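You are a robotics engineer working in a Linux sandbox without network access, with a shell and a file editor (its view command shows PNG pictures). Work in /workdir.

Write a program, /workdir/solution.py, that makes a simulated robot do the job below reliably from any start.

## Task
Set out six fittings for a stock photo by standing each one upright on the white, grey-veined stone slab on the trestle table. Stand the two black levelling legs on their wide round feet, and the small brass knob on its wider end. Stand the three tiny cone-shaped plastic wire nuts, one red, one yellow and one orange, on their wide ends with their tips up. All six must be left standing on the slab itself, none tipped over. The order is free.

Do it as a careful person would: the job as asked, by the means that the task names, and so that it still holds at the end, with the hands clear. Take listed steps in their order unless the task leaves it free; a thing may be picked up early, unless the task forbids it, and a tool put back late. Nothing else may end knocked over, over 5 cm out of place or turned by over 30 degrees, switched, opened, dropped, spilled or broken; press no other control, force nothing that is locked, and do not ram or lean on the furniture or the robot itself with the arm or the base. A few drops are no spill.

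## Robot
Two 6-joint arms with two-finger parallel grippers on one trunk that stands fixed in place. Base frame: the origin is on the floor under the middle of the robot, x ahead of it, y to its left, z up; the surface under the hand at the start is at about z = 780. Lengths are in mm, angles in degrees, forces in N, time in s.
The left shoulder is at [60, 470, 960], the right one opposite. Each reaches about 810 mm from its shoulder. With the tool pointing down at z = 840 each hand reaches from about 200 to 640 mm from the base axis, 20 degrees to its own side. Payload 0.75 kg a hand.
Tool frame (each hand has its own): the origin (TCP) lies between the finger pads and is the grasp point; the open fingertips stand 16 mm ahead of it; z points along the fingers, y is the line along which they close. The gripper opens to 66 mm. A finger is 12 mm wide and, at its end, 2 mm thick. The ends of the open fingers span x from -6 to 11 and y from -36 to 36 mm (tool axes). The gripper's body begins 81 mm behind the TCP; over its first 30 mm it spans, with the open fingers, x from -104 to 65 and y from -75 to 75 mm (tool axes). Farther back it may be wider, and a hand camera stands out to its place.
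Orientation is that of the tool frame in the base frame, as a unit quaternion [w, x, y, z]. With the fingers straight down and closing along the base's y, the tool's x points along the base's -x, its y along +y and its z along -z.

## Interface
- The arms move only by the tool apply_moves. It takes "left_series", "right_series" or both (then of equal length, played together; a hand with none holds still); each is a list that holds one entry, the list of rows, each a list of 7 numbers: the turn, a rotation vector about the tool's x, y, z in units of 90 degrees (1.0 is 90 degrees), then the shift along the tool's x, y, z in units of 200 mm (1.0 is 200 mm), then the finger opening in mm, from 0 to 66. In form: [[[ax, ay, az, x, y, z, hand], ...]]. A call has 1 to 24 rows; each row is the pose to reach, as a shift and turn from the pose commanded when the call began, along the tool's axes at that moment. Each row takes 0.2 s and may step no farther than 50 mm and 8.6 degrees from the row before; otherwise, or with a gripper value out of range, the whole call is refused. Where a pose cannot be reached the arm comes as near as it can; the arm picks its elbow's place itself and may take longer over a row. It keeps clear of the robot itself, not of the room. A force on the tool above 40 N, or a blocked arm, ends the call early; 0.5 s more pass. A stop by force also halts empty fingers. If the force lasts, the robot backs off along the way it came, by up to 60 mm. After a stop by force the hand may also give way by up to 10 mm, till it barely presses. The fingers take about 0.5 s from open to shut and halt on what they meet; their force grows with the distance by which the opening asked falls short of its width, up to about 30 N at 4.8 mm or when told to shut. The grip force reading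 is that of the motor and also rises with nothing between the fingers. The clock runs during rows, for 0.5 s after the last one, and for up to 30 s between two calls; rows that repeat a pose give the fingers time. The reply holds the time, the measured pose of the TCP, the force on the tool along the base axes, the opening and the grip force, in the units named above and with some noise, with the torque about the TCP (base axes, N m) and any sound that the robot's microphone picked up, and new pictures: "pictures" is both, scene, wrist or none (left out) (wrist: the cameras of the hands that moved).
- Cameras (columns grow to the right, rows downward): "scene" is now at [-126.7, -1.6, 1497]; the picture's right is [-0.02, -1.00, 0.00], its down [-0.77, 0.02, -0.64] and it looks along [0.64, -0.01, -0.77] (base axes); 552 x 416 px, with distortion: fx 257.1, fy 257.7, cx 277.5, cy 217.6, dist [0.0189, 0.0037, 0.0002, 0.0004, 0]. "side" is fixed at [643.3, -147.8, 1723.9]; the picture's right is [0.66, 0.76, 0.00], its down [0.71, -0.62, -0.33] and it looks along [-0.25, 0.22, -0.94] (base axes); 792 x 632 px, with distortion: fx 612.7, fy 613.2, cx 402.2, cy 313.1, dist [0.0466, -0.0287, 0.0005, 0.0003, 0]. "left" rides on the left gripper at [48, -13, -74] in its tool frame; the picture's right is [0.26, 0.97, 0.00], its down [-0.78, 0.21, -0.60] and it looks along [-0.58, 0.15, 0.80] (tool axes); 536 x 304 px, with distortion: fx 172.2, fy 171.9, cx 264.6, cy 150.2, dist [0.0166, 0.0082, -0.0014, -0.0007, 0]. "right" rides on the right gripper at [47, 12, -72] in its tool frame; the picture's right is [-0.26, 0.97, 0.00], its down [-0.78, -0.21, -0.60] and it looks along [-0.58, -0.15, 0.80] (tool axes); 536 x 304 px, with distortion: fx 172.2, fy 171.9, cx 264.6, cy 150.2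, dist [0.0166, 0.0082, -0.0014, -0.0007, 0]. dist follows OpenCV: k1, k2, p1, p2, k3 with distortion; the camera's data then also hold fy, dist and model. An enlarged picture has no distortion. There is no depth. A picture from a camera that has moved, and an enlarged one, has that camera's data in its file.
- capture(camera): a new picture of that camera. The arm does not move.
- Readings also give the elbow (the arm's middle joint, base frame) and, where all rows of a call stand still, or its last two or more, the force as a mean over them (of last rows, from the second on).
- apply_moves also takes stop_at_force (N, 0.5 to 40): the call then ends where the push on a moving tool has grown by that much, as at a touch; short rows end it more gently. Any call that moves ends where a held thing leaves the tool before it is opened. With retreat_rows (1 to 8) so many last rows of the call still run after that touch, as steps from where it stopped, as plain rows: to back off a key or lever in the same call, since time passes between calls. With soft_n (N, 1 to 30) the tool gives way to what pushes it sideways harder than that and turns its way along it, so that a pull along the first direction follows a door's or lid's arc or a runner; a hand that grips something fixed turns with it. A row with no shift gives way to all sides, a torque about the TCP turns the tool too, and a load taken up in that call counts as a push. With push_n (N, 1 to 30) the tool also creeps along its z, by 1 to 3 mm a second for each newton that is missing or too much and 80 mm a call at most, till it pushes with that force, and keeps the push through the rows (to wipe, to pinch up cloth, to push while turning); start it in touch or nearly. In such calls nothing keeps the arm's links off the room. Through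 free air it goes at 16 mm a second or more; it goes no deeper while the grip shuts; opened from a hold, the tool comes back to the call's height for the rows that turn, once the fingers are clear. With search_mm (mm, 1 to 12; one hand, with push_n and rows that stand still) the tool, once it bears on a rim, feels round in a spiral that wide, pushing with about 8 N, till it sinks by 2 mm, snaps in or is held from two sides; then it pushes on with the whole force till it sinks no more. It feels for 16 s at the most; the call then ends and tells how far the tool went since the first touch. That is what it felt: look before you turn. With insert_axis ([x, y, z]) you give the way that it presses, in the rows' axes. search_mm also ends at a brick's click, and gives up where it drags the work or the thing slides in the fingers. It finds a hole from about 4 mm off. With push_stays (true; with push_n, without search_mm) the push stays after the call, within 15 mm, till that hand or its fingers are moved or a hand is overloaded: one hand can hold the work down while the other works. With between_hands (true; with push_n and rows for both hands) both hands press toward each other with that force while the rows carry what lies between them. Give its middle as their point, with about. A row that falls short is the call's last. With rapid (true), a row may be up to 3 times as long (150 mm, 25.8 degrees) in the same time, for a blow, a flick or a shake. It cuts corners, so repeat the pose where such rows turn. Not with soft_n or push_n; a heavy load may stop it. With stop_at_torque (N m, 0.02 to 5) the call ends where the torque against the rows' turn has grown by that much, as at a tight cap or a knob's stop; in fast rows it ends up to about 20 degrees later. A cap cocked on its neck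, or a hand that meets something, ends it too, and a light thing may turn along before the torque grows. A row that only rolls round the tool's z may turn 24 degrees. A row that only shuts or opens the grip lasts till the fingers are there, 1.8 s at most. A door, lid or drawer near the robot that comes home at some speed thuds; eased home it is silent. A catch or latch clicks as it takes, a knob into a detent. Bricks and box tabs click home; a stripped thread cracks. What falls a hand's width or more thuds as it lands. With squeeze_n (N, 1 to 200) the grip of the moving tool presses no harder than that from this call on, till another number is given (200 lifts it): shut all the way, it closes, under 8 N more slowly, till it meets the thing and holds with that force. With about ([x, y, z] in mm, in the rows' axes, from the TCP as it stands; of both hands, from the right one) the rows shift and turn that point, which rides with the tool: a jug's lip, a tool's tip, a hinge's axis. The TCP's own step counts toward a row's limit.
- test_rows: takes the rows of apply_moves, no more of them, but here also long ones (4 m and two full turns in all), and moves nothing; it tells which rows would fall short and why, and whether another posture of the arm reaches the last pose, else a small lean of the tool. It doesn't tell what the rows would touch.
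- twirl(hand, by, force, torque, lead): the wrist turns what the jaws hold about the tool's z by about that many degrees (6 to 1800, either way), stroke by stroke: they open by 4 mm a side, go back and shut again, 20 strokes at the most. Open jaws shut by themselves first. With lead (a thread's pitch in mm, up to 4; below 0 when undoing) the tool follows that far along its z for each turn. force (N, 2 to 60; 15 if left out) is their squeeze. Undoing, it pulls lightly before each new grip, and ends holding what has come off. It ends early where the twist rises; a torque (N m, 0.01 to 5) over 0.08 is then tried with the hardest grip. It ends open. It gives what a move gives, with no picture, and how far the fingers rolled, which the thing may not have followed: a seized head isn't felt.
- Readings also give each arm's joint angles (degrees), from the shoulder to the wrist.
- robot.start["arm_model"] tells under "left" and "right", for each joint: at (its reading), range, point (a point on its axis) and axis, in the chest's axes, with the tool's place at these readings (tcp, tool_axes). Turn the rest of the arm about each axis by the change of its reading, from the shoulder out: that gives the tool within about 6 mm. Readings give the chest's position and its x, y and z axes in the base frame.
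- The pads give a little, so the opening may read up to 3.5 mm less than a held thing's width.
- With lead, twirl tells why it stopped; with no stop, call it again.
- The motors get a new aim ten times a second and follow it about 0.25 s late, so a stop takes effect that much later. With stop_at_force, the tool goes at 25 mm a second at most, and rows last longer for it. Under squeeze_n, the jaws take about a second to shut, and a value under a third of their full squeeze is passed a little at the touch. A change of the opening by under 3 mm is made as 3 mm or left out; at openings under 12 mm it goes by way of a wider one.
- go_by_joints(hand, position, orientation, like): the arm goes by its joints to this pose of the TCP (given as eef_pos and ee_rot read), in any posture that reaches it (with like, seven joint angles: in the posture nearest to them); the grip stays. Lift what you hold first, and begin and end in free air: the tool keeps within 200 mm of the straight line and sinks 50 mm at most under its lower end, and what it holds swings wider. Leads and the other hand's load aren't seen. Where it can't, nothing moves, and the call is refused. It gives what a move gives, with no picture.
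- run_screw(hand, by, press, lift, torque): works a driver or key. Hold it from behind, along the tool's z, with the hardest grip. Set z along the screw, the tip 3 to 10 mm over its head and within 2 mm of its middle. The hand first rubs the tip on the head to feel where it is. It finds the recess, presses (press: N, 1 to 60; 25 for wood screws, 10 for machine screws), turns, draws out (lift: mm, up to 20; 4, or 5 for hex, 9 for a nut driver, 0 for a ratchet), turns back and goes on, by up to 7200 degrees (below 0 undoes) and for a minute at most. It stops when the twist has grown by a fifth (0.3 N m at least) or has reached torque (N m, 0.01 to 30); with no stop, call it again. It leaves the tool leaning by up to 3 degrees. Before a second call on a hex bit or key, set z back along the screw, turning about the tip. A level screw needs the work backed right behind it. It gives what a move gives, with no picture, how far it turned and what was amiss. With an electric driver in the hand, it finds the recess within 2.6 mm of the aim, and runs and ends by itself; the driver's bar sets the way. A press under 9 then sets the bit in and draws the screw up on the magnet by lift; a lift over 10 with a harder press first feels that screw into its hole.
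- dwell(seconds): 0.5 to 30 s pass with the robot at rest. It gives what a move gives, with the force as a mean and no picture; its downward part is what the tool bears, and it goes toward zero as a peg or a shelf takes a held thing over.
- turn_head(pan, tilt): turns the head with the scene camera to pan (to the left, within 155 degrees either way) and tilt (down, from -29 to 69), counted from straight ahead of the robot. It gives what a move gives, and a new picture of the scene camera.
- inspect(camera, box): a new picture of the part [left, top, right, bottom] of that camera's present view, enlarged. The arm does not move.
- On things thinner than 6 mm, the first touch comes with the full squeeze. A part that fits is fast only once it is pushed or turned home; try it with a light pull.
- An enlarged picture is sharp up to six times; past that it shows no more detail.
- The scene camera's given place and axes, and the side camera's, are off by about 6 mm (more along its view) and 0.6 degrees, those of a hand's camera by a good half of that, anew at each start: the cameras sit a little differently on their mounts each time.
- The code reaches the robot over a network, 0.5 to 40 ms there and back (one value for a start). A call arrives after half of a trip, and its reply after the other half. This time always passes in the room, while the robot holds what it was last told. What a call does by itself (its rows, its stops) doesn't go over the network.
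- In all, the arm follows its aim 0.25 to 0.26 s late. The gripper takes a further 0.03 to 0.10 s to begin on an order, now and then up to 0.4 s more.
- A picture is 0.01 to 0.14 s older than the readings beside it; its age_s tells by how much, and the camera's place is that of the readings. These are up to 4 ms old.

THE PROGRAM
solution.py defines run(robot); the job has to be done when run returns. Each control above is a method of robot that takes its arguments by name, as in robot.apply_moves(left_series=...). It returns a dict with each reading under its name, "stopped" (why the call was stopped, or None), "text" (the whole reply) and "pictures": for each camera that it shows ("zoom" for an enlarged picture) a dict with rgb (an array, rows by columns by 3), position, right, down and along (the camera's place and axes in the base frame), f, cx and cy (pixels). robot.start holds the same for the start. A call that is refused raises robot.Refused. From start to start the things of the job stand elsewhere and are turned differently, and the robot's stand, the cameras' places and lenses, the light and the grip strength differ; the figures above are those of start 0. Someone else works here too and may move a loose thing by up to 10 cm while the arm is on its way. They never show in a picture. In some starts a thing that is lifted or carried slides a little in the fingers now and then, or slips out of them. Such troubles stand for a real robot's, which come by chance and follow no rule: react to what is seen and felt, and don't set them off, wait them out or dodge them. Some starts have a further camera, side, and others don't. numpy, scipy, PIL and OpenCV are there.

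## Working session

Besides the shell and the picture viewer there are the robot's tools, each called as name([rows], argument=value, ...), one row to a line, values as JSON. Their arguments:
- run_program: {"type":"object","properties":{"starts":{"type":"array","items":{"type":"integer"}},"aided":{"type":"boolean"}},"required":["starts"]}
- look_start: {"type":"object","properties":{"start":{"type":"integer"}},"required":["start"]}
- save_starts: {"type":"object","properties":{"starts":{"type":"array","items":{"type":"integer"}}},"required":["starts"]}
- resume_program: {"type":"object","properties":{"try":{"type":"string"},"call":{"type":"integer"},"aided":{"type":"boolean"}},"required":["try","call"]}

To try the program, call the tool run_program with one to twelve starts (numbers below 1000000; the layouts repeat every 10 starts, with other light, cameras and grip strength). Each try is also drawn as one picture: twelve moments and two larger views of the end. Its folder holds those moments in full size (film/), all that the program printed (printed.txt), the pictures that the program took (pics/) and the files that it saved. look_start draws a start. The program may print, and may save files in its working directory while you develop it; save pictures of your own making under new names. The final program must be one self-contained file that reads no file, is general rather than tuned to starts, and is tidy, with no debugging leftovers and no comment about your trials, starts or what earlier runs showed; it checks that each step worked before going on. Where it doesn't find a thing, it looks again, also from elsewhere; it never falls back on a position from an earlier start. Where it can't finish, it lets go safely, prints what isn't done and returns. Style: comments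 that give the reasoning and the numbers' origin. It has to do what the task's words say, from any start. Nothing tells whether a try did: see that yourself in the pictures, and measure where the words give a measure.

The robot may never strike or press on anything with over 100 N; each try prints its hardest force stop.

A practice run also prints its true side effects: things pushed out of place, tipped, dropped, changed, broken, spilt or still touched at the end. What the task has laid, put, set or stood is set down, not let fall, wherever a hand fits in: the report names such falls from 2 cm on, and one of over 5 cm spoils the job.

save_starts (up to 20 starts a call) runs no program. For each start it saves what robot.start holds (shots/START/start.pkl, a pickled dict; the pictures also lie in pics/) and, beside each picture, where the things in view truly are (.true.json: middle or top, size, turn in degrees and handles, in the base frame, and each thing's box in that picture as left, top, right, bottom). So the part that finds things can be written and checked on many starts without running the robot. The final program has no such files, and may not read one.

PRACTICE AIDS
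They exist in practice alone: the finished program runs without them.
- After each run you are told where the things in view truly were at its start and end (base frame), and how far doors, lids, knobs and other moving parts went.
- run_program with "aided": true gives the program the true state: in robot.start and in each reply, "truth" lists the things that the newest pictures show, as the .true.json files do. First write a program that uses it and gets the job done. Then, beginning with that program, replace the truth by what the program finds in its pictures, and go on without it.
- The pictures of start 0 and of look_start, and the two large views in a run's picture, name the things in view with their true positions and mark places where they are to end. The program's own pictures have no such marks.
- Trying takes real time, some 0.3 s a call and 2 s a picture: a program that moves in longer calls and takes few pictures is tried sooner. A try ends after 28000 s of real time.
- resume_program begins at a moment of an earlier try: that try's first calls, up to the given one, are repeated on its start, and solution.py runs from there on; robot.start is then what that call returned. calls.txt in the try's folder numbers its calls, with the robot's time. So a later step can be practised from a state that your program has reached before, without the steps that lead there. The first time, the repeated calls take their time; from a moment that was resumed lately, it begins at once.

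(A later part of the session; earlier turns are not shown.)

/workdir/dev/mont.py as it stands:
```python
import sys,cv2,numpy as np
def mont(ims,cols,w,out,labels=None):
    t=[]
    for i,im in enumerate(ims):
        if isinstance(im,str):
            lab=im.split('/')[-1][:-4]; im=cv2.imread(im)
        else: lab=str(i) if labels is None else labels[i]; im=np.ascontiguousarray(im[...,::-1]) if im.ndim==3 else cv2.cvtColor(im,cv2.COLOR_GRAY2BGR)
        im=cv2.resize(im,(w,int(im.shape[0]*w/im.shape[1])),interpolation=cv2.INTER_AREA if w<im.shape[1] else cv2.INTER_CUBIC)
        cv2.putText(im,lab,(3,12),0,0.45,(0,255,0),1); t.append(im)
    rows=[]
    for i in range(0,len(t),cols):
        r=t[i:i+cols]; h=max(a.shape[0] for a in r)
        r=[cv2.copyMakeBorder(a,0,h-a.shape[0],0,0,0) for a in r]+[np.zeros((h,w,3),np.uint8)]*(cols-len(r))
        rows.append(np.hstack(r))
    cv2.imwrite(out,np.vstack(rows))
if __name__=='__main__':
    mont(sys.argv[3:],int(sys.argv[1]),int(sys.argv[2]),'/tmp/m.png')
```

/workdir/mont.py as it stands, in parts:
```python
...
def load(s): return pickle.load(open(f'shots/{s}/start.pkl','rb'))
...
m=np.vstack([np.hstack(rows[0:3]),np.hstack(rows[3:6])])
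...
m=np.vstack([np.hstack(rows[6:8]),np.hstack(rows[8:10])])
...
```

run_program(starts=[0,1,2,3,4,5,6,7,8,9], aided=true)

```text
start 0: the program ran to its end; ended at 12 s after 23 calls; force stops 0; side effects: none; picture: runs/006_start0/film.png
truly, at the start (base frame, mm): levelling leg middle [432.0, 266.0, 825.0], turned 84.0 degrees; quartz sample slab middle [613.0, 82.0, 790.0], turned -83.0 degrees; levelling leg middle [638.0, 380.0, 825.0], turned -98.0 degrees; brass cabinet knob middle [525.0, -192.0, 794.0], turned -102.0 degrees; red wire nut middle [463.0, 133.0, 792.0], turned 146.0 degrees; yellow wire nut middle [435.0, 20.0, 792.0], turned -162.0 degrees; orange wire nut middle [427.0, -58.0, 792.0], turned 23.0 degrees; magazine slide middle [390.0, 569.0, 816.0], slid to 0.0 (shut 0.0, open 125.0); safety nose middle [519.0, 536.0, 810.0], slid to -0.0 (shut 0.0, open 6.0); strip of brads middle [419.0, 570.0, 810.0], turned 90.0 degrees; magazine catch middle [324.0, 581.0, 816.0], turned to -0.0 degrees (shut 0.0, open 90.0); nailer magazine middle [410.0, 569.0, 795.0], slid to -0.0 (shut 0.0, open 0.0)
truly, at the end (base frame, mm): levelling leg middle [432.0, 266.0, 825.0], turned 84.0 degrees; quartz sample slab middle [613.0, 82.0, 790.0], turned -83.0 degrees; levelling leg middle [638.0, 380.0, 825.0], turned -98.0 degrees; brass cabinet knob middle [525.0, -192.0, 794.0], turned -102.0 degrees; red wire nut middle [463.0, 133.0, 792.0], turned 146.0 degrees; yellow wire nut middle [435.0, 20.0, 792.0], turned -162.0 degrees; orange wire nut middle [427.0, -58.0, 792.0], turned 23.0 degrees; magazine slide middle [390.0, 569.0, 816.0], slid to 0.0 (shut 0.0, open 125.0); strip of brads middle [419.0, 570.0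, 810.0], turned 90.0 degrees; magazine catch middle [324.0, 581.0, 816.0], turned to -0.0 degrees (shut 0.0, open 90.0); air hose coupler middle [348.0, 700.0, 854.0], turned -90.0 degrees; air coupler lock sleeve middle [348.0, 700.0, 853.0], turned to 0.0 degrees (shut 0.0, open 60.0); safety nose middle [519.0, 536.0, 810.0], slid to -0.0 (shut 0.0, open 6.0); nailer magazine middle [410.0, 569.0, 795.0], slid to -0.0 (shut 0.0, open 0.0); nailer trigger middle [466.0, 660.0, 809.0], slid to -0.0 (shut 0.0, open 6.0); brad nailer middle [439.0, 638.0, 808.0], turned -90.0 degrees
truly, parts that move: magazine slide slides from 0 (shut) to 125 (open) mm: 0 at the start, 0 to 0 on the way, 0 at the end; safety nose slides from 0 (shut) to 6 (open) mm: -0 at the start, -0 to -0 on the way, -0 at the end; magazine catch turns from 0 (shut) to 90 (open) degrees: -0 at the start, -0 to -0 on the way, -0 at the end; nailer magazine slides from 0 (shut) to 0 (open) mm: -0 at the start, -0 to -0 on the way, -0 at the end; air coupler lock sleeve turns from 0 (shut) to 60 (open) degrees: 0 at the start, 0 to 0 on the way, 0 at the end; nailer trigger slides from 0 (shut) to 6 (open) mm: -0 at the start, -0 to -0 on the way, -0 at the end
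[1544  495]
left [ 35.  -5. 112.  -0.  37.   0.] [1.4 0.9 1.2]
0.8524590163934426 [0.5 3.8 3.2]
right [45. 15. 87.  0. 43. -0.] [-0.4 -0.5 -0.7]
0.9528795811518325 [ -1.    2.5 -11.4]

start 1: the program ran to its end; ended at 13 s after 23 calls; force stops 0; side effects: none; picture: runs/006_start1/film.png
truly, at the start (base frame, mm): levelling leg middle [341.0, 26.0, 825.0], turned -173.0 degrees; quartz sample slab middle [577.0, 62.0, 790.0], turned 89.0 degrees; levelling leg middle [369.0, 323.0, 825.0], turned 177.0 degrees; brass cabinet knob middle [436.0, -55.0, 794.0], turned 159.0 degrees; red wire nut middle [418.0, 73.0, 792.0], turned 20.0 degrees; yellow wire nut middle [340.0, -115.0, 792.0], turned -130.0 degrees; orange wire nut middle [384.0, -179.0, 792.0], turned -46.0 degrees; magazine slide middle [390.0, 519.0, 816.0], slid to 0.0 (shut 0.0, open 125.0); magazine catch middle [324.0, 531.0, 816.0], turned to -0.0 degrees (shut 0.0, open 90.0); nailer magazine middle [409.0, 519.0, 795.0], slid to -0.0 (shut 0.0, open 0.0); spare strip of brads middle [634.0, 350.0, 782.0], turned -180.0 degrees
truly, at the end (base frame, mm): levelling leg middle [341.0, 26.0, 825.0], turned -173.0 degrees; quartz sample slab middle [577.0, 62.0, 790.0], turned 89.0 degrees; levelling leg middle [369.0, 323.0, 825.0], turned 177.0 degrees; brass cabinet knob middle [436.0, -55.0, 794.0], turned 159.0 degrees; red wire nut middle [418.0, 73.0, 792.0], turned 20.0 degrees; yellow wire nut middle [340.0, -115.0, 792.0], turned -130.0 degrees; orange wire nut middle [384.0, -179.0, 792.0], turned -46.0 degrees; air hose coupler middle [348.0, 650.0, 854.0], turned -90.0 degrees; air coupler lock sleeve middle [348.0, 650.0, 853.0], turned to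 0.0 degrees (shut 0.0, open 60.0); magazine slide middle [390.0, 519.0, 816.0], slid to 0.0 (shut 0.0, open 125.0); magazine catch middle [324.0, 531.0, 816.0], turned to -0.0 degrees (shut 0.0, open 90.0); nailer trigger middle [466.0, 610.0, 809.0], slid to -0.0 (shut 0.0, open 6.0); nailer magazine middle [409.0, 519.0, 795.0], slid to -0.0 (shut 0.0, open 0.0); brad nailer middle [439.0, 588.0, 808.0], turned -90.0 degrees; spare strip of brads middle [634.0, 350.0, 782.0], turned -180.0 degrees
truly, parts that move: magazine slide slides from 0 (shut) to 125 (open) mm: 0 at the start, 0 to 0 on the way, 0 at the end; magazine catch turns from 0 (shut) to 90 (open) degrees: -0 at the start, -0 to -0 on the way, -0 at the end; nailer magazine slides from 0 (shut) to 0 (open) mm: -0 at the start, -0 to -0 on the way, -0 at the end; air coupler lock sleeve turns from 0 (shut) to 60 (open) degrees: 0 at the start, 0 to 0 on the way, 0 at the end; nailer trigger slides from 0 (shut) to 6 (open) mm: -0 at the start, -0 to -0 on the way, -0 at the end; safety nose slides from 0 (shut) to 6 (open) mm: -0 at the start, -0 to -0 on the way, -0 at the end
[1544  495]
left [ 38.  -8. 116.   0.  37.  -0.] [0.6 0.8 1. ]
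0.8042328042328042 [-1.6  1.  -5.4]
right [46.  7. 97.  0. 40.  0.] [ 0.8 -0.4  0. ]
1.0 [-1.  -2.2  2. ]

start 2: the program ran to its end; ended at 12 s after 23 calls; force stops 0; side effects: none; picture: runs/006_start2/film.png
truly, at the start (base frame, mm): levelling leg middle [359.0, 257.0, 825.0], turned 26.0 degrees; quartz sample slab middle [640.0, 60.0, 790.0], turned 90.0 degrees; levelling leg middle [422.0, 356.0, 825.0], turned -153.0 degrees; brass cabinet knob middle [457.0, -225.0, 794.0], turned -100.0 degrees; red wire nut middle [513.0, 195.0, 792.0], turned 48.0 degrees; yellow wire nut middle [555.0, -193.0, 792.0], turned 138.0 degrees; orange wire nut middle [335.0, -53.0, 792.0], turned -56.0 degrees
truly, at the end (base frame, mm): levelling leg middle [359.0, 257.0, 825.0], turned 26.0 degrees; quartz sample slab middle [640.0, 60.0, 790.0], turned 90.0 degrees; levelling leg middle [422.0, 356.0, 825.0], turned -153.0 degrees; brass cabinet knob middle [457.0, -225.0, 794.0], turned -100.0 degrees; red wire nut middle [513.0, 195.0, 792.0], turned 48.0 degrees; yellow wire nut middle [555.0, -193.0, 792.0], turned 138.0 degrees; orange wire nut middle [335.0, -53.0, 792.0], turned -56.0 degrees; magazine slide middle [389.0, 619.0, 816.0], slid to 0.0 (shut 0.0, open 125.0); strip of brads middle [419.0, 620.0, 810.0], turned 90.0 degrees; safety nose middle [519.0, 586.0, 810.0], slid to -0.0 (shut 0.0, open 6.0); magazine catch middle [324.0, 631.0, 816.0], turned to -0.0 degrees (shut 0.0, open 90.0); nailer magazine middle [409.0, 619.0, 795.0], slid to -0.0 (shut 0.0, open 0.0); air hose coupler middle [348.0, 750.0, 854.0], turned -90.0 degrees; air coupler lock sleeve middle [348.0, 750.0, 853.0], turned to 0.0 degrees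 (shut 0.0, open 60.0); nailer trigger middle [466.0, 710.0, 809.0], slid to -0.0 (shut 0.0, open 6.0); brad nailer middle [439.0, 688.0, 808.0], turned -90.0 degrees
truly, parts that move: magazine slide slides from 0 (shut) to 125 (open) mm: 0 at the start, 0 to 0 on the way, 0 at the end; safety nose slides from 0 (shut) to 6 (open) mm: -0 at the start, -0 to -0 on the way, -0 at the end; magazine catch turns from 0 (shut) to 90 (open) degrees: -0 at the start, -0 to -0 on the way, -0 at the end; nailer magazine slides from 0 (shut) to 0 (open) mm: -0 at the start, -0 to -0 on the way, -0 at the end; air coupler lock sleeve turns from 0 (shut) to 60 (open) degrees: 0 at the start, 0 to 0 on the way, 0 at the end; nailer trigger slides from 0 (shut) to 6 (open) mm: -0 at the start, -0 to -0 on the way, -0 at the end; orbit sander battery latch turns from 0 (shut) to 22 (open) degrees: 0 at the start, 0 to 0 on the way, 0 at the end
[1543  494]
left [ 35.   2. 105.   0.  39.   0.] [0.8 0.6 0.6]
0.7692307692307693 [  1.6  -4.4 -10.5]
right [42. 15. 86.  0. 44. -0.] [ 0.5 -0.4  0.6]
0.9244186046511628 [ 3.5 -7.2 -7.6]

start 3: the program ran to its end; ended at 11 s after 23 calls; force stops 0; side effects: none; picture: runs/006_start3/film.png
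truly, at the start (base frame, mm): levelling leg middle [434.0, 77.0, 825.0], turned 59.0 degrees; quartz sample slab middle [663.0, 97.0, 790.0], turned 92.0 degrees; levelling leg middle [419.0, 275.0, 825.0], turned 160.0 degrees; brass cabinet knob middle [563.0, -219.0, 794.0], turned 3.0 degrees; red wire nut middle [325.0, 38.0, 792.0], turned -16.0 degrees; yellow wire nut middle [438.0, -120.0, 792.0], turned 13.0 degrees; orange wire nut middle [324.0, -103.0, 792.0], turned -116.0 degrees; safety nose middle [519.0, 536.0, 810.0], slid to -0.0 (shut 0.0, open 6.0); spare strip of brads middle [700.0, 350.0, 782.0], turned -180.0 degrees; magazine slide middle [390.0, 569.0, 816.0], slid to 0.0 (shut 0.0, open 125.0); strip of brads middle [419.0, 570.0, 810.0], turned 90.0 degrees; nailer magazine middle [409.0, 569.0, 795.0], slid to -0.0 (shut 0.0, open 0.0); magazine catch middle [324.0, 581.0, 816.0], turned to -0.0 degrees (shut 0.0, open 90.0)
truly, at the end (base frame, mm): levelling leg middle [434.0, 77.0, 825.0], turned 59.0 degrees; quartz sample slab middle [663.0, 97.0, 790.0], turned 92.0 degrees; levelling leg middle [419.0, 275.0, 825.0], turned 160.0 degrees; brass cabinet knob middle [563.0, -219.0, 794.0], turned 3.0 degrees; red wire nut middle [325.0, 38.0, 792.0], turned -16.0 degrees; yellow wire nut middle [438.0, -120.0, 792.0], turned 13.0 degrees; orange wire nut middle [324.0, -103.0, 792.0], turned -116.0 degrees; magazine slide middle [390.0, 569.0, 816.0], slid to 0.0 (shut 0.0, open 125.0); strip of brads middle [419.0, 570.0, 810.0], turned 90.0 degrees; magazine catch middle [324.0, 581.0, 816.0], turned to -0.0 degrees (shut 0.0, open 90.0); air hose coupler middle [348.0, 700.0, 854.0], turned -90.0 degrees; air coupler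 lock sleeve middle [348.0, 700.0, 853.0], turned to 0.0 degrees (shut 0.0, open 60.0); safety nose middle [519.0, 536.0, 810.0], slid to -0.0 (shut 0.0, open 6.0); nailer magazine middle [409.0, 569.0, 795.0], slid to -0.0 (shut 0.0, open 0.0); nailer trigger middle [466.0, 660.0, 809.0], slid to -0.0 (shut 0.0, open 6.0); brad nailer middle [439.0, 638.0, 808.0], turned -90.0 degrees
truly, parts that move: safety nose slides from 0 (shut) to 6 (open) mm: -0 at the start, -0 to -0 on the way, -0 at the end; magazine slide slides from 0 (shut) to 125 (open) mm: 0 at the start, 0 to 0 on the way, 0 at the end; nailer magazine slides from 0 (shut) to 0 (open) mm: -0 at the start, -0 to -0 on the way, -0 at the end; magazine catch turns from 0 (shut) to 90 (open) degrees: -0 at the start, -0 to -0 on the way, -0 at the end; air coupler lock sleeve turns from 0 (shut) to 60 (open) degrees: 0 at the start, 0 to 0 on the way, 0 at the end; nailer trigger slides from 0 (shut) to 6 (open) mm: -0 at the start, -0 to -0 on the way, -0 at the end; orbit sander battery latch turns from 0 (shut) to 22 (open) degrees: 0 at the start, 0 to 0 on the way, 0 at the end
[1543  494]
left [ 32.   1. 105.  -0.  39.   0.] [0.3 0.6 0.1]
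0.6502732240437158 [-3.1 -3.7  3.2]
right [43. 24. 73.  0. 48. -0.] [-0.6  0.  -0.6]
0.9340659340659341 [ 1.8 -2.2  5.8]

start 4: the program ran to its end; ended at 12 s after 23 calls; force stops 0; side effects: none; picture: runs/006_start4/film.png
truly, at the start (base frame, mm): levelling leg middle [419.0, 132.0, 825.0], turned -33.0 degrees; quartz sample slab middle [659.0, 84.0, 790.0], turned -93.0 degrees; levelling leg middle [504.0, 330.0, 825.0], turned 114.0 degrees; brass cabinet knob middle [589.0, -171.0, 794.0], turned 78.0 degrees; red wire nut middle [488.0, 143.0, 792.0], turned -61.0 degrees; yellow wire nut middle [386.0, -124.0, 792.0], turned -54.0 degrees; orange wire nut middle [409.0, -17.0, 792.0], turned -171.0 degrees
truly, at the end (base frame, mm): levelling leg middle [419.0, 132.0, 825.0], turned -33.0 degrees; quartz sample slab middle [659.0, 84.0, 790.0], turned -93.0 degrees; levelling leg middle [504.0, 330.0, 825.0], turned 114.0 degrees; brass cabinet knob middle [589.0, -171.0, 794.0], turned 78.0 degrees; red wire nut middle [488.0, 143.0, 792.0], turned -61.0 degrees; yellow wire nut middle [386.0, -124.0, 792.0], turned -54.0 degrees; orange wire nut middle [409.0, -17.0, 792.0], turned -171.0 degrees; magazine slide middle [439.0, 619.0, 816.0], slid to 0.0 (shut 0.0, open 125.0); magazine catch middle [374.0, 631.0, 816.0], turned to -0.0 degrees (shut 0.0, open 90.0); strip of brads middle [469.0, 620.0, 810.0], turned 90.0 degrees; nailer magazine middle [459.0, 619.0, 795.0], slid to -0.0 (shut 0.0, open 0.0); air hose coupler middle [398.0, 750.0, 854.0], turned -90.0 degrees; air coupler lock sleeve middle [398.0, 750.0, 853.0], turned to 0.0 degrees (shut 0.0, open 60.0); safety nose middle [569.0, 586.0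, 810.0], slid to -0.0 (shut 0.0, open 6.0); nailer trigger middle [516.0, 710.0, 809.0], slid to -0.0 (shut 0.0, open 6.0); brad nailer middle [489.0, 688.0, 808.0], turned -90.0 degrees
truly, parts that move: magazine slide slides from 0 (shut) to 125 (open) mm: 0 at the start, 0 to 0 on the way, 0 at the end; magazine catch turns from 0 (shut) to 90 (open) degrees: -0 at the start, -0 to -0 on the way, -0 at the end; nailer magazine slides from 0 (shut) to 0 (open) mm: -0 at the start, -0 to -0 on the way, -0 at the end; air coupler lock sleeve turns from 0 (shut) to 60 (open) degrees: 0 at the start, 0 to 0 on the way, 0 at the end; safety nose slides from 0 (shut) to 6 (open) mm: -0 at the start, -0 to -0 on the way, -0 at the end; nailer trigger slides from 0 (shut) to 6 (open) mm: -0 at the start, -0 to -0 on the way, -0 at the end
[1543  495]
left [ 33.   2. 104.  -0.  39.   0.] [0.7 0.8 0.9]
0.9057591623036649 [-1.6  1.8 -4.9]
right [43. 21. 77. -0. 47.  0.] [ 0.1 -1.1  0. ]
0.9528795811518325 [2.8 0.7 3.7]

start 5: the program ran to its end; ended at 12 s after 23 calls; force stops 0; side effects: none; picture: runs/006_start5/film.png
truly, at the start (base frame, mm): levelling leg middle [493.0, 318.0, 825.0], turned 101.0 degrees; quartz sample slab middle [640.0, 182.0, 790.0], turned 90.0 degrees; levelling leg middle [349.0, 380.0, 825.0], turned 102.0 degrees; brass cabinet knob middle [505.0, -103.0, 794.0], turned -12.0 degrees; red wire nut middle [369.0, 233.0, 792.0], turned -111.0 degrees; yellow wire nut middle [356.0, 26.0, 792.0], turned -132.0 degrees; orange wire nut middle [311.0, 62.0, 792.0], turned -49.0 degrees; magazine slide middle [390.0, 619.0, 816.0], slid to 0.0 (shut 0.0, open 125.0); magazine catch middle [324.0, 631.0,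 816.0], turned to -0.0 degrees (shut 0.0, open 90.0); nailer magazine middle [410.0, 619.0, 795.0], slid to -0.0 (shut 0.0, open 0.0); safety nose middle [519.0, 586.0, 810.0], slid to -0.0 (shut 0.0, open 6.0)
truly, at the end (base frame, mm): levelling leg middle [493.0, 318.0, 825.0], turned 101.0 degrees; quartz sample slab middle [640.0, 182.0, 790.0], turned 90.0 degrees; levelling leg middle [349.0, 380.0, 825.0], turned 102.0 degrees; brass cabinet knob middle [505.0, -103.0, 794.0], turned -12.0 degrees; red wire nut middle [369.0, 233.0, 792.0], turned -111.0 degrees; yellow wire nut middle [356.0, 26.0, 792.0], turned -132.0 degrees; orange wire nut middle [311.0, 62.0, 792.0], turned -49.0 degrees; magazine slide middle [390.0, 619.0, 816.0], slid to 0.0 (shut 0.0, open 125.0); safety nose middle [519.0, 586.0, 810.0], slid to -0.0 (shut 0.0, open 6.0); magazine catch middle [324.0, 631.0, 816.0], turned to -0.0 degrees (shut 0.0, open 90.0); nailer magazine middle [410.0, 619.0, 795.0], slid to -0.0 (shut 0.0, open 0.0); air hose coupler middle [348.0, 750.0, 854.0], turned -90.0 degrees; air coupler lock sleeve middle [348.0, 750.0, 853.0], turned to 0.0 degrees (shut 0.0, open 60.0); nailer trigger middle [466.0, 710.0, 809.0], slid to -0.0 (shut 0.0, open 6.0); brad nailer middle [439.0, 688.0, 808.0], turned -90.0 degrees; spare strip of brads middle [700.0, 482.0, 782.0], turned -180.0 degrees
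truly, parts that move: magazine slide slides from 0 (shut) to 125 (open) mm: 0 at the start, 0 to 0 on the way, 0 at the end; magazine catch turns from 0 (shut) to 90 (open) degrees: -0 at the start, -0 to -0 on the way, -0 at the end; nailer magazine slides from 0 (shut) to 0 (open) mm: -0 at the start, -0 to -0 on the way, -0 at the end; safety nose slides from 0 (shut) to 6 (open) mm: -0 at the start, -0 to -0 on the way, -0 at the end; air coupler lock sleeve turns from 0 (shut) to 60 (open) degrees: 0 at the start, 0 to 0 on the way, 0 at the end; nailer trigger slides from 0 (shut) to 6 (open) mm: -0 at the start, -0 to -0 on the way, -0 at the end
[1543  495]
left [ 26. -10. 118.  -0.  37.   0.] [0.8 1.3 0.2]
0.7183908045977011 [ 1.8 -1.5  4.8]
right [48. 34. 56.  0. 55. -0.] [-0.2 -0.3  0. ]
0.9611111111111111 [ 0.7 -5.5  2.9]

start 6: the program ran to its end; ended at 12 s after 23 calls; force stops 0; side effects: none; picture: runs/006_start6/film.png
truly, at the start (base frame, mm): levelling leg middle [438.0, 57.0, 825.0], turned -155.0 degrees; quartz sample slab middle [640.0, 64.0, 790.0], turned 90.0 degrees; levelling leg middle [421.0, 347.0, 825.0], turned 160.0 degrees; brass cabinet knob middle [645.0, -202.0, 794.0], turned -70.0 degrees; red wire nut middle [470.0, -62.0, 792.0], turned -30.0 degrees; yellow wire nut middle [393.0, -181.0, 792.0], turned -48.0 degrees; orange wire nut middle [504.0, -12.0, 792.0], turned 12.0 degrees
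truly, at the end (base frame, mm): levelling leg middle [438.0, 57.0, 825.0], turned -155.0 degrees; quartz sample slab middle [640.0, 64.0, 790.0], turned 90.0 degrees; levelling leg middle [421.0, 347.0, 825.0], turned 160.0 degrees; brass cabinet knob middle [645.0, -202.0, 794.0], turned -70.0 degrees; red wire nut middle [470.0, -62.0, 792.0], turned -30.0 degrees; yellow wire nut middle [393.0, -181.0, 792.0], turned -48.0 degrees; orange wire nut middle [504.0, -12.0, 792.0], turned 12.0 degrees; magazine slide middle [390.0, 619.0, 816.0], slid to 0.0 (shut 0.0, open 125.0); strip of brads middle [419.0, 620.0, 810.0], turned 90.0 degrees; safety nose middle [519.0, 586.0, 810.0], slid to -0.0 (shut 0.0, open 6.0); magazine catch middle [324.0, 631.0, 816.0], turned to -0.0 degrees (shut 0.0, open 90.0); nailer magazine middle [410.0, 619.0, 795.0], slid to -0.0 (shut 0.0, open 0.0); air hose coupler middle [348.0, 750.0, 854.0], turned -90.0 degrees; air coupler lock sleeve middle [348.0, 750.0, 853.0], turned to 0.0 degrees (shut 0.0, open 60.0); nailer trigger middle [466.0, 710.0, 809.0], slid to -0.0 (shut 0.0, open 6.0); brad nailer middle [439.0, 688.0, 808.0], turned -90.0 degrees
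truly, parts that move: magazine slide slides from 0 (shut) to 125 (open) mm: 0 at the start, 0 to 0 on the way, 0 at the end; safety nose slides from 0 (shut) to 6 (open) mm: -0 at the start, -0 to -0 on the way, -0 at the end; magazine catch turns from 0 (shut) to 90 (open) degrees: -0 at the start, -0 to -0 on the way, -0 at the end; nailer magazine slides from 0 (shut) to 0 (open) mm: -0 at the start, -0 to -0 on the way, -0 at the end; air coupler lock sleeve turns from 0 (shut) to 60 (open) degrees: 0 at the start, 0 to 0 on the way, 0 at the end; nailer trigger slides from 0 (shut) to 6 (open) mm: -0 at the start, -0 to -0 on the way, -0 at the end
[1543  494]
left [ 35.   1. 105.   0.  39.   0.] [-0.3  0.4  0.2]
0.8 [ 1.2  4.3 -7.3]
right [43. 16. 85. -0. 44.  0.] [ 1.5 -0.5  0.7]
0.9731182795698925 [-0.5 -0.8 -3.6]

start 7: the program ran to its end; ended at 13 s after 23 calls; force stops 0; side effects: none; picture: runs/006_start7/film.png
truly, at the start (base frame, mm): levelling leg middle [372.0, 230.0, 825.0], turned 49.0 degrees; quartz sample slab middle [588.0, 97.0, 790.0], turned 85.0 degrees; levelling leg middle [438.0, 455.0, 825.0], turned 107.0 degrees; brass cabinet knob middle [554.0, -188.0, 794.0], turned 157.0 degrees; red wire nut middle [422.0, 120.0, 792.0], turned 16.0 degrees; yellow wire nut middle [449.0, -143.0, 792.0], turned 28.0 degrees; orange wire nut middle [324.0, 71.0, 792.0], turned -176.0 degrees; magazine slide middle [390.0, 569.0, 816.0], slid to 0.0 (shut 0.0, open 125.0); safety nose middle [519.0, 536.0, 810.0], slid to -0.0 (shut 0.0, open 6.0); magazine catch middle [324.0, 581.0, 816.0], turned to -0.0 degrees (shut 0.0, open 90.0); nailer magazine middle [409.0, 569.0, 795.0], slid to -0.0 (shut 0.0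, open 0.0); spare strip of brads middle [652.0, 400.0, 782.0], turned -180.0 degrees
truly, at the end (base frame, mm): levelling leg middle [372.0, 230.0, 825.0], turned 49.0 degrees; quartz sample slab middle [588.0, 97.0, 790.0], turned 85.0 degrees; levelling leg middle [438.0, 455.0, 825.0], turned 107.0 degrees; brass cabinet knob middle [554.0, -188.0, 794.0], turned 157.0 degrees; red wire nut middle [422.0, 120.0, 792.0], turned 16.0 degrees; yellow wire nut middle [449.0, -143.0, 792.0], turned 28.0 degrees; orange wire nut middle [324.0, 71.0, 792.0], turned -176.0 degrees; magazine slide middle [390.0, 569.0, 816.0], slid to 0.0 (shut 0.0, open 125.0); magazine catch middle [324.0, 581.0, 816.0], turned to -0.0 degrees (shut 0.0, open 90.0); air hose coupler middle [348.0, 700.0, 854.0], turned -90.0 degrees; air coupler lock sleeve middle [348.0, 700.0, 853.0], turned to 0.0 degrees (shut 0.0, open 60.0); safety nose middle [519.0, 536.0, 810.0], slid to -0.0 (shut 0.0, open 6.0); nailer magazine middle [409.0, 569.0, 795.0], slid to -0.0 (shut 0.0, open 0.0); nailer trigger middle [466.0, 660.0, 809.0], slid to -0.0 (shut 0.0, open 6.0); brad nailer middle [439.0, 638.0, 808.0], turned -90.0 degrees; spare strip of brads middle [652.0, 400.0, 782.0], turned -180.0 degrees
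truly, parts that move: magazine slide slides from 0 (shut) to 125 (open) mm: 0 at the start, 0 to 0 on the way, 0 at the end; safety nose slides from 0 (shut) to 6 (open) mm: -0 at the start, -0 to -0 on the way, -0 at the end; magazine catch turns from 0 (shut) to 90 (open) degrees: -0 at the start, -0 to -0 on the way, -0 at the end; nailer magazine slides from 0 (shut) to 0 (open) mm: -0 at the start, -0 to -0 on the way, -0 at the end; air coupler lock sleeve turns from 0 (shut) to 60 (open) degrees: 0 at the start, 0 to 0 on the way, 0 at the end; nailer trigger slides from 0 (shut) to 6 (open) mm: -0 at the start, -0 to -0 on the way, -0 at the end
[1543  494]
left [ 35. -10. 118.  -0.  37.  -0.] [1.3 0.5 1. ]
0.8611111111111112 [2.7 0.7 0. ]
right [47. 13. 89. -0. 43. -0.] [ 0.5 -0.3  0.9]
0.9893617021276596 [ 1.5 -1.   2.2]

start 8: the program ran to its end; ended at 12 s after 23 calls; force stops 0; side effects: none; picture: runs/006_start8/film.png
truly, at the start (base frame, mm): levelling leg middle [366.0, 64.0, 825.0], turned 76.0 degrees; quartz sample slab middle [661.0, -86.0, 790.0], turned 84.0 degrees; levelling leg middle [476.0, 187.0, 825.0], turned -98.0 degrees; brass cabinet knob middle [536.0, -375.0, 794.0], turned -108.0 degrees; red wire nut middle [469.0, -261.0, 792.0], turned 137.0 degrees; yellow wire nut middle [490.0, -359.0, 792.0], turned 148.0 degrees; orange wire nut middle [345.0, -185.0, 792.0], turned 163.0 degrees
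truly, at the end (base frame, mm): levelling leg middle [366.0, 64.0, 825.0], turned 76.0 degrees; quartz sample slab middle [661.0, -86.0, 790.0], turned 84.0 degrees; levelling leg middle [476.0, 187.0, 825.0], turned -98.0 degrees; brass cabinet knob middle [536.0, -375.0, 794.0], turned -108.0 degrees; red wire nut middle [469.0, -261.0, 792.0], turned 137.0 degrees; yellow wire nut middle [490.0, -359.0, 792.0], turned 148.0 degrees; orange wire nut middle [345.0, -185.0, 792.0], turned 163.0 degrees; air hose coupler middle [348.0, 550.0, 854.0], turned -90.0 degrees; air coupler lock sleeve middle [348.0, 550.0, 853.0], turned to 0.0 degrees (shut 0.0, open 60.0); nailer trigger middle [466.0, 510.0, 809.0], slid to -0.0 (shut 0.0, open 6.0); brad nailer middle [439.0, 488.0, 808.0], turned -90.0 degrees; magazine slide middle [390.0, 419.0, 816.0], slid to 0.0 (shut 0.0, open 125.0); strip of brads middle [419.0, 420.0, 810.0], turned 90.0 degrees; magazine catch middle [324.0, 431.0, 816.0], turned to -0.0 degrees (shut 0.0, open 90.0); nailer magazine middle [410.0, 419.0, 795.0], slid to -0.0 (shut 0.0, open 0.0)
truly, parts that move: air coupler lock sleeve turns from 0 (shut) to 60 (open) degrees: 0 at the start, 0 to 0 on the way, 0 at the end; nailer trigger slides from 0 (shut) to 6 (open) mm: -0 at the start, -0 to -0 on the way, -0 at the end; magazine slide slides from 0 (shut) to 125 (open) mm: 0 at the start, 0 to 0 on the way, 0 at the end; magazine catch turns from 0 (shut) to 90 (open) degrees: -0 at the start, -0 to -0 on the way, -0 at the end; nailer magazine slides from 0 (shut) to 0 (open) mm: -0 at the start, -0 to -0 on the way, -0 at the end; safety nose slides from 0 (shut) to 6 (open) mm: -0 at the start, -0 to -0 on the way, -0 at the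 end; orbit sander battery latch turns from 0 (shut) to 22 (open) degrees: 0 at the start, 0 to 0 on the way, 0 at the end
[1544  496]
left [43. 22. 76. -0. 47.  0.] [ 0.1 -0.1  0.1]
0.7807486631016043 [-0.1 -0.2 -1. ]
right [ 33.   2. 104.   0.  39.  -0.] [ 0.4 -0.7  0.9]
0.8219895287958116 [ 3.5 -1.9 -0.9]

start 9: the program ran to its end; ended at 12 s after 23 calls; force stops 0; side effects: none; picture: runs/006_start9/film.png
truly, at the start (base frame, mm): levelling leg middle [410.0, 333.0, 825.0], turned 145.0 degrees; quartz sample slab middle [573.0, 150.0, 790.0], turned 90.0 degrees; levelling leg middle [336.0, 485.0, 825.0], turned 174.0 degrees; brass cabinet knob middle [404.0, -115.0, 794.0], turned 179.0 degrees; red wire nut middle [325.0, 176.0, 792.0], turned -108.0 degrees; yellow wire nut middle [438.0, -20.0, 792.0], turned 74.0 degrees; orange wire nut middle [356.0, -90.0, 792.0], turned -83.0 degrees; spare strip of brads middle [633.0, 450.0, 782.0], turned -180.0 degrees; safety nose middle [519.0, 586.0, 810.0], slid to -0.0 (shut 0.0, open 6.0); magazine slide middle [390.0, 619.0, 816.0], slid to 0.0 (shut 0.0, open 125.0); strip of brads middle [419.0, 620.0, 810.0], turned 90.0 degrees; nailer magazine middle [410.0, 619.0, 795.0], slid to -0.0 (shut 0.0, open 0.0); magazine catch middle [324.0, 631.0, 816.0], turned to -0.0 degrees (shut 0.0, open 90.0); nailer trigger middle [466.0, 710.0, 809.0], slid to -0.0 (shut 0.0, open 6.0)
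truly, at the end (base frame, mm): levelling leg middle [410.0, 333.0, 825.0], turned 145.0 degrees; quartz sample slab middle [573.0, 150.0, 790.0], turned 90.0 degrees; levelling leg middle [336.0, 485.0, 825.0], turned 174.0 degrees; brass cabinet knob middle [404.0, -115.0, 794.0], turned 179.0 degrees; red wire nut middle [325.0, 176.0, 792.0], turned -108.0 degrees; yellow wire nut middle [438.0, -20.0, 792.0], turned 74.0 degrees; orange wire nut middle [356.0, -90.0, 792.0], turned -83.0 degrees; magazine slide middle [390.0, 619.0, 816.0], slid to 0.0 (shut 0.0, open 125.0); strip of brads middle [419.0, 620.0, 810.0], turned 90.0 degrees; safety nose middle [519.0, 586.0, 810.0], slid to -0.0 (shut 0.0, open 6.0); magazine catch middle [324.0, 631.0, 816.0], turned to -0.0 degrees (shut 0.0, open 90.0); nailer magazine middle [410.0, 619.0, 795.0], slid to -0.0 (shut 0.0, open 0.0); air hose coupler middle [348.0, 750.0, 854.0], turned -90.0 degrees; air coupler lock sleeve middle [348.0, 750.0, 853.0], turned to 0.0 degrees (shut 0.0, open 60.0); nailer trigger middle [466.0, 710.0, 809.0], slid to -0.0 (shut 0.0, open 6.0); brad nailer middle [439.0, 688.0, 808.0], turned -90.0 degrees
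truly, parts that move: safety nose slides from 0 (shut) to 6 (open) mm: -0 at the start, -0 to -0 on the way, -0 at the end; magazine slide slides from 0 (shut) to 125 (open) mm: 0 at the start, 0 to 0 on the way, 0 at the end; nailer magazine slides from 0 (shut) to 0 (open) mm: -0 at the start, -0 to -0 on the way, -0 at the end; magazine catch turns from 0 (shut) to 90 (open) degrees: -0 at the start, -0 to -0 on the way, -0 at the end; nailer trigger slides from 0 (shut) to 6 (open) mm: -0 at the start, -0 to -0 on the way, -0 at the end; air coupler lock sleeve turns from 0 (shut) to 60 (open) degrees: 0 at the start, 0 to 0 on the way, 0 at the end
[1543  494]
left [ 32. -18. 125.   0.  38.  -0.] [ 1.4  0.2 -3.9]
0.8315217391304348 [-0.   2.7  6.9]
right [50. 19. 81.  0. 45. -0.] [0.6 0.  1.1]
0.9781420765027322 [ 6.5 -2.3  4.4]
```

```bash
cd /workdir; python3 -c "
import sys,pickle; sys.path.insert(0,'dev')
from mont import mont
D=[pickle.load(open(f'runs/006_start{s}/data.pkl','rb')) for s in range(10)]
mont([D[s]['head'][0] for s in (4,8,9)],1,1300,'/tmp/m.png')
mont([D[s][k][0] for s in (0,3,8) for k in ('left_wide','right_wide','left_slab')],3,430,'/tmp/m2.png')
"
```

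```text
(no output)
```

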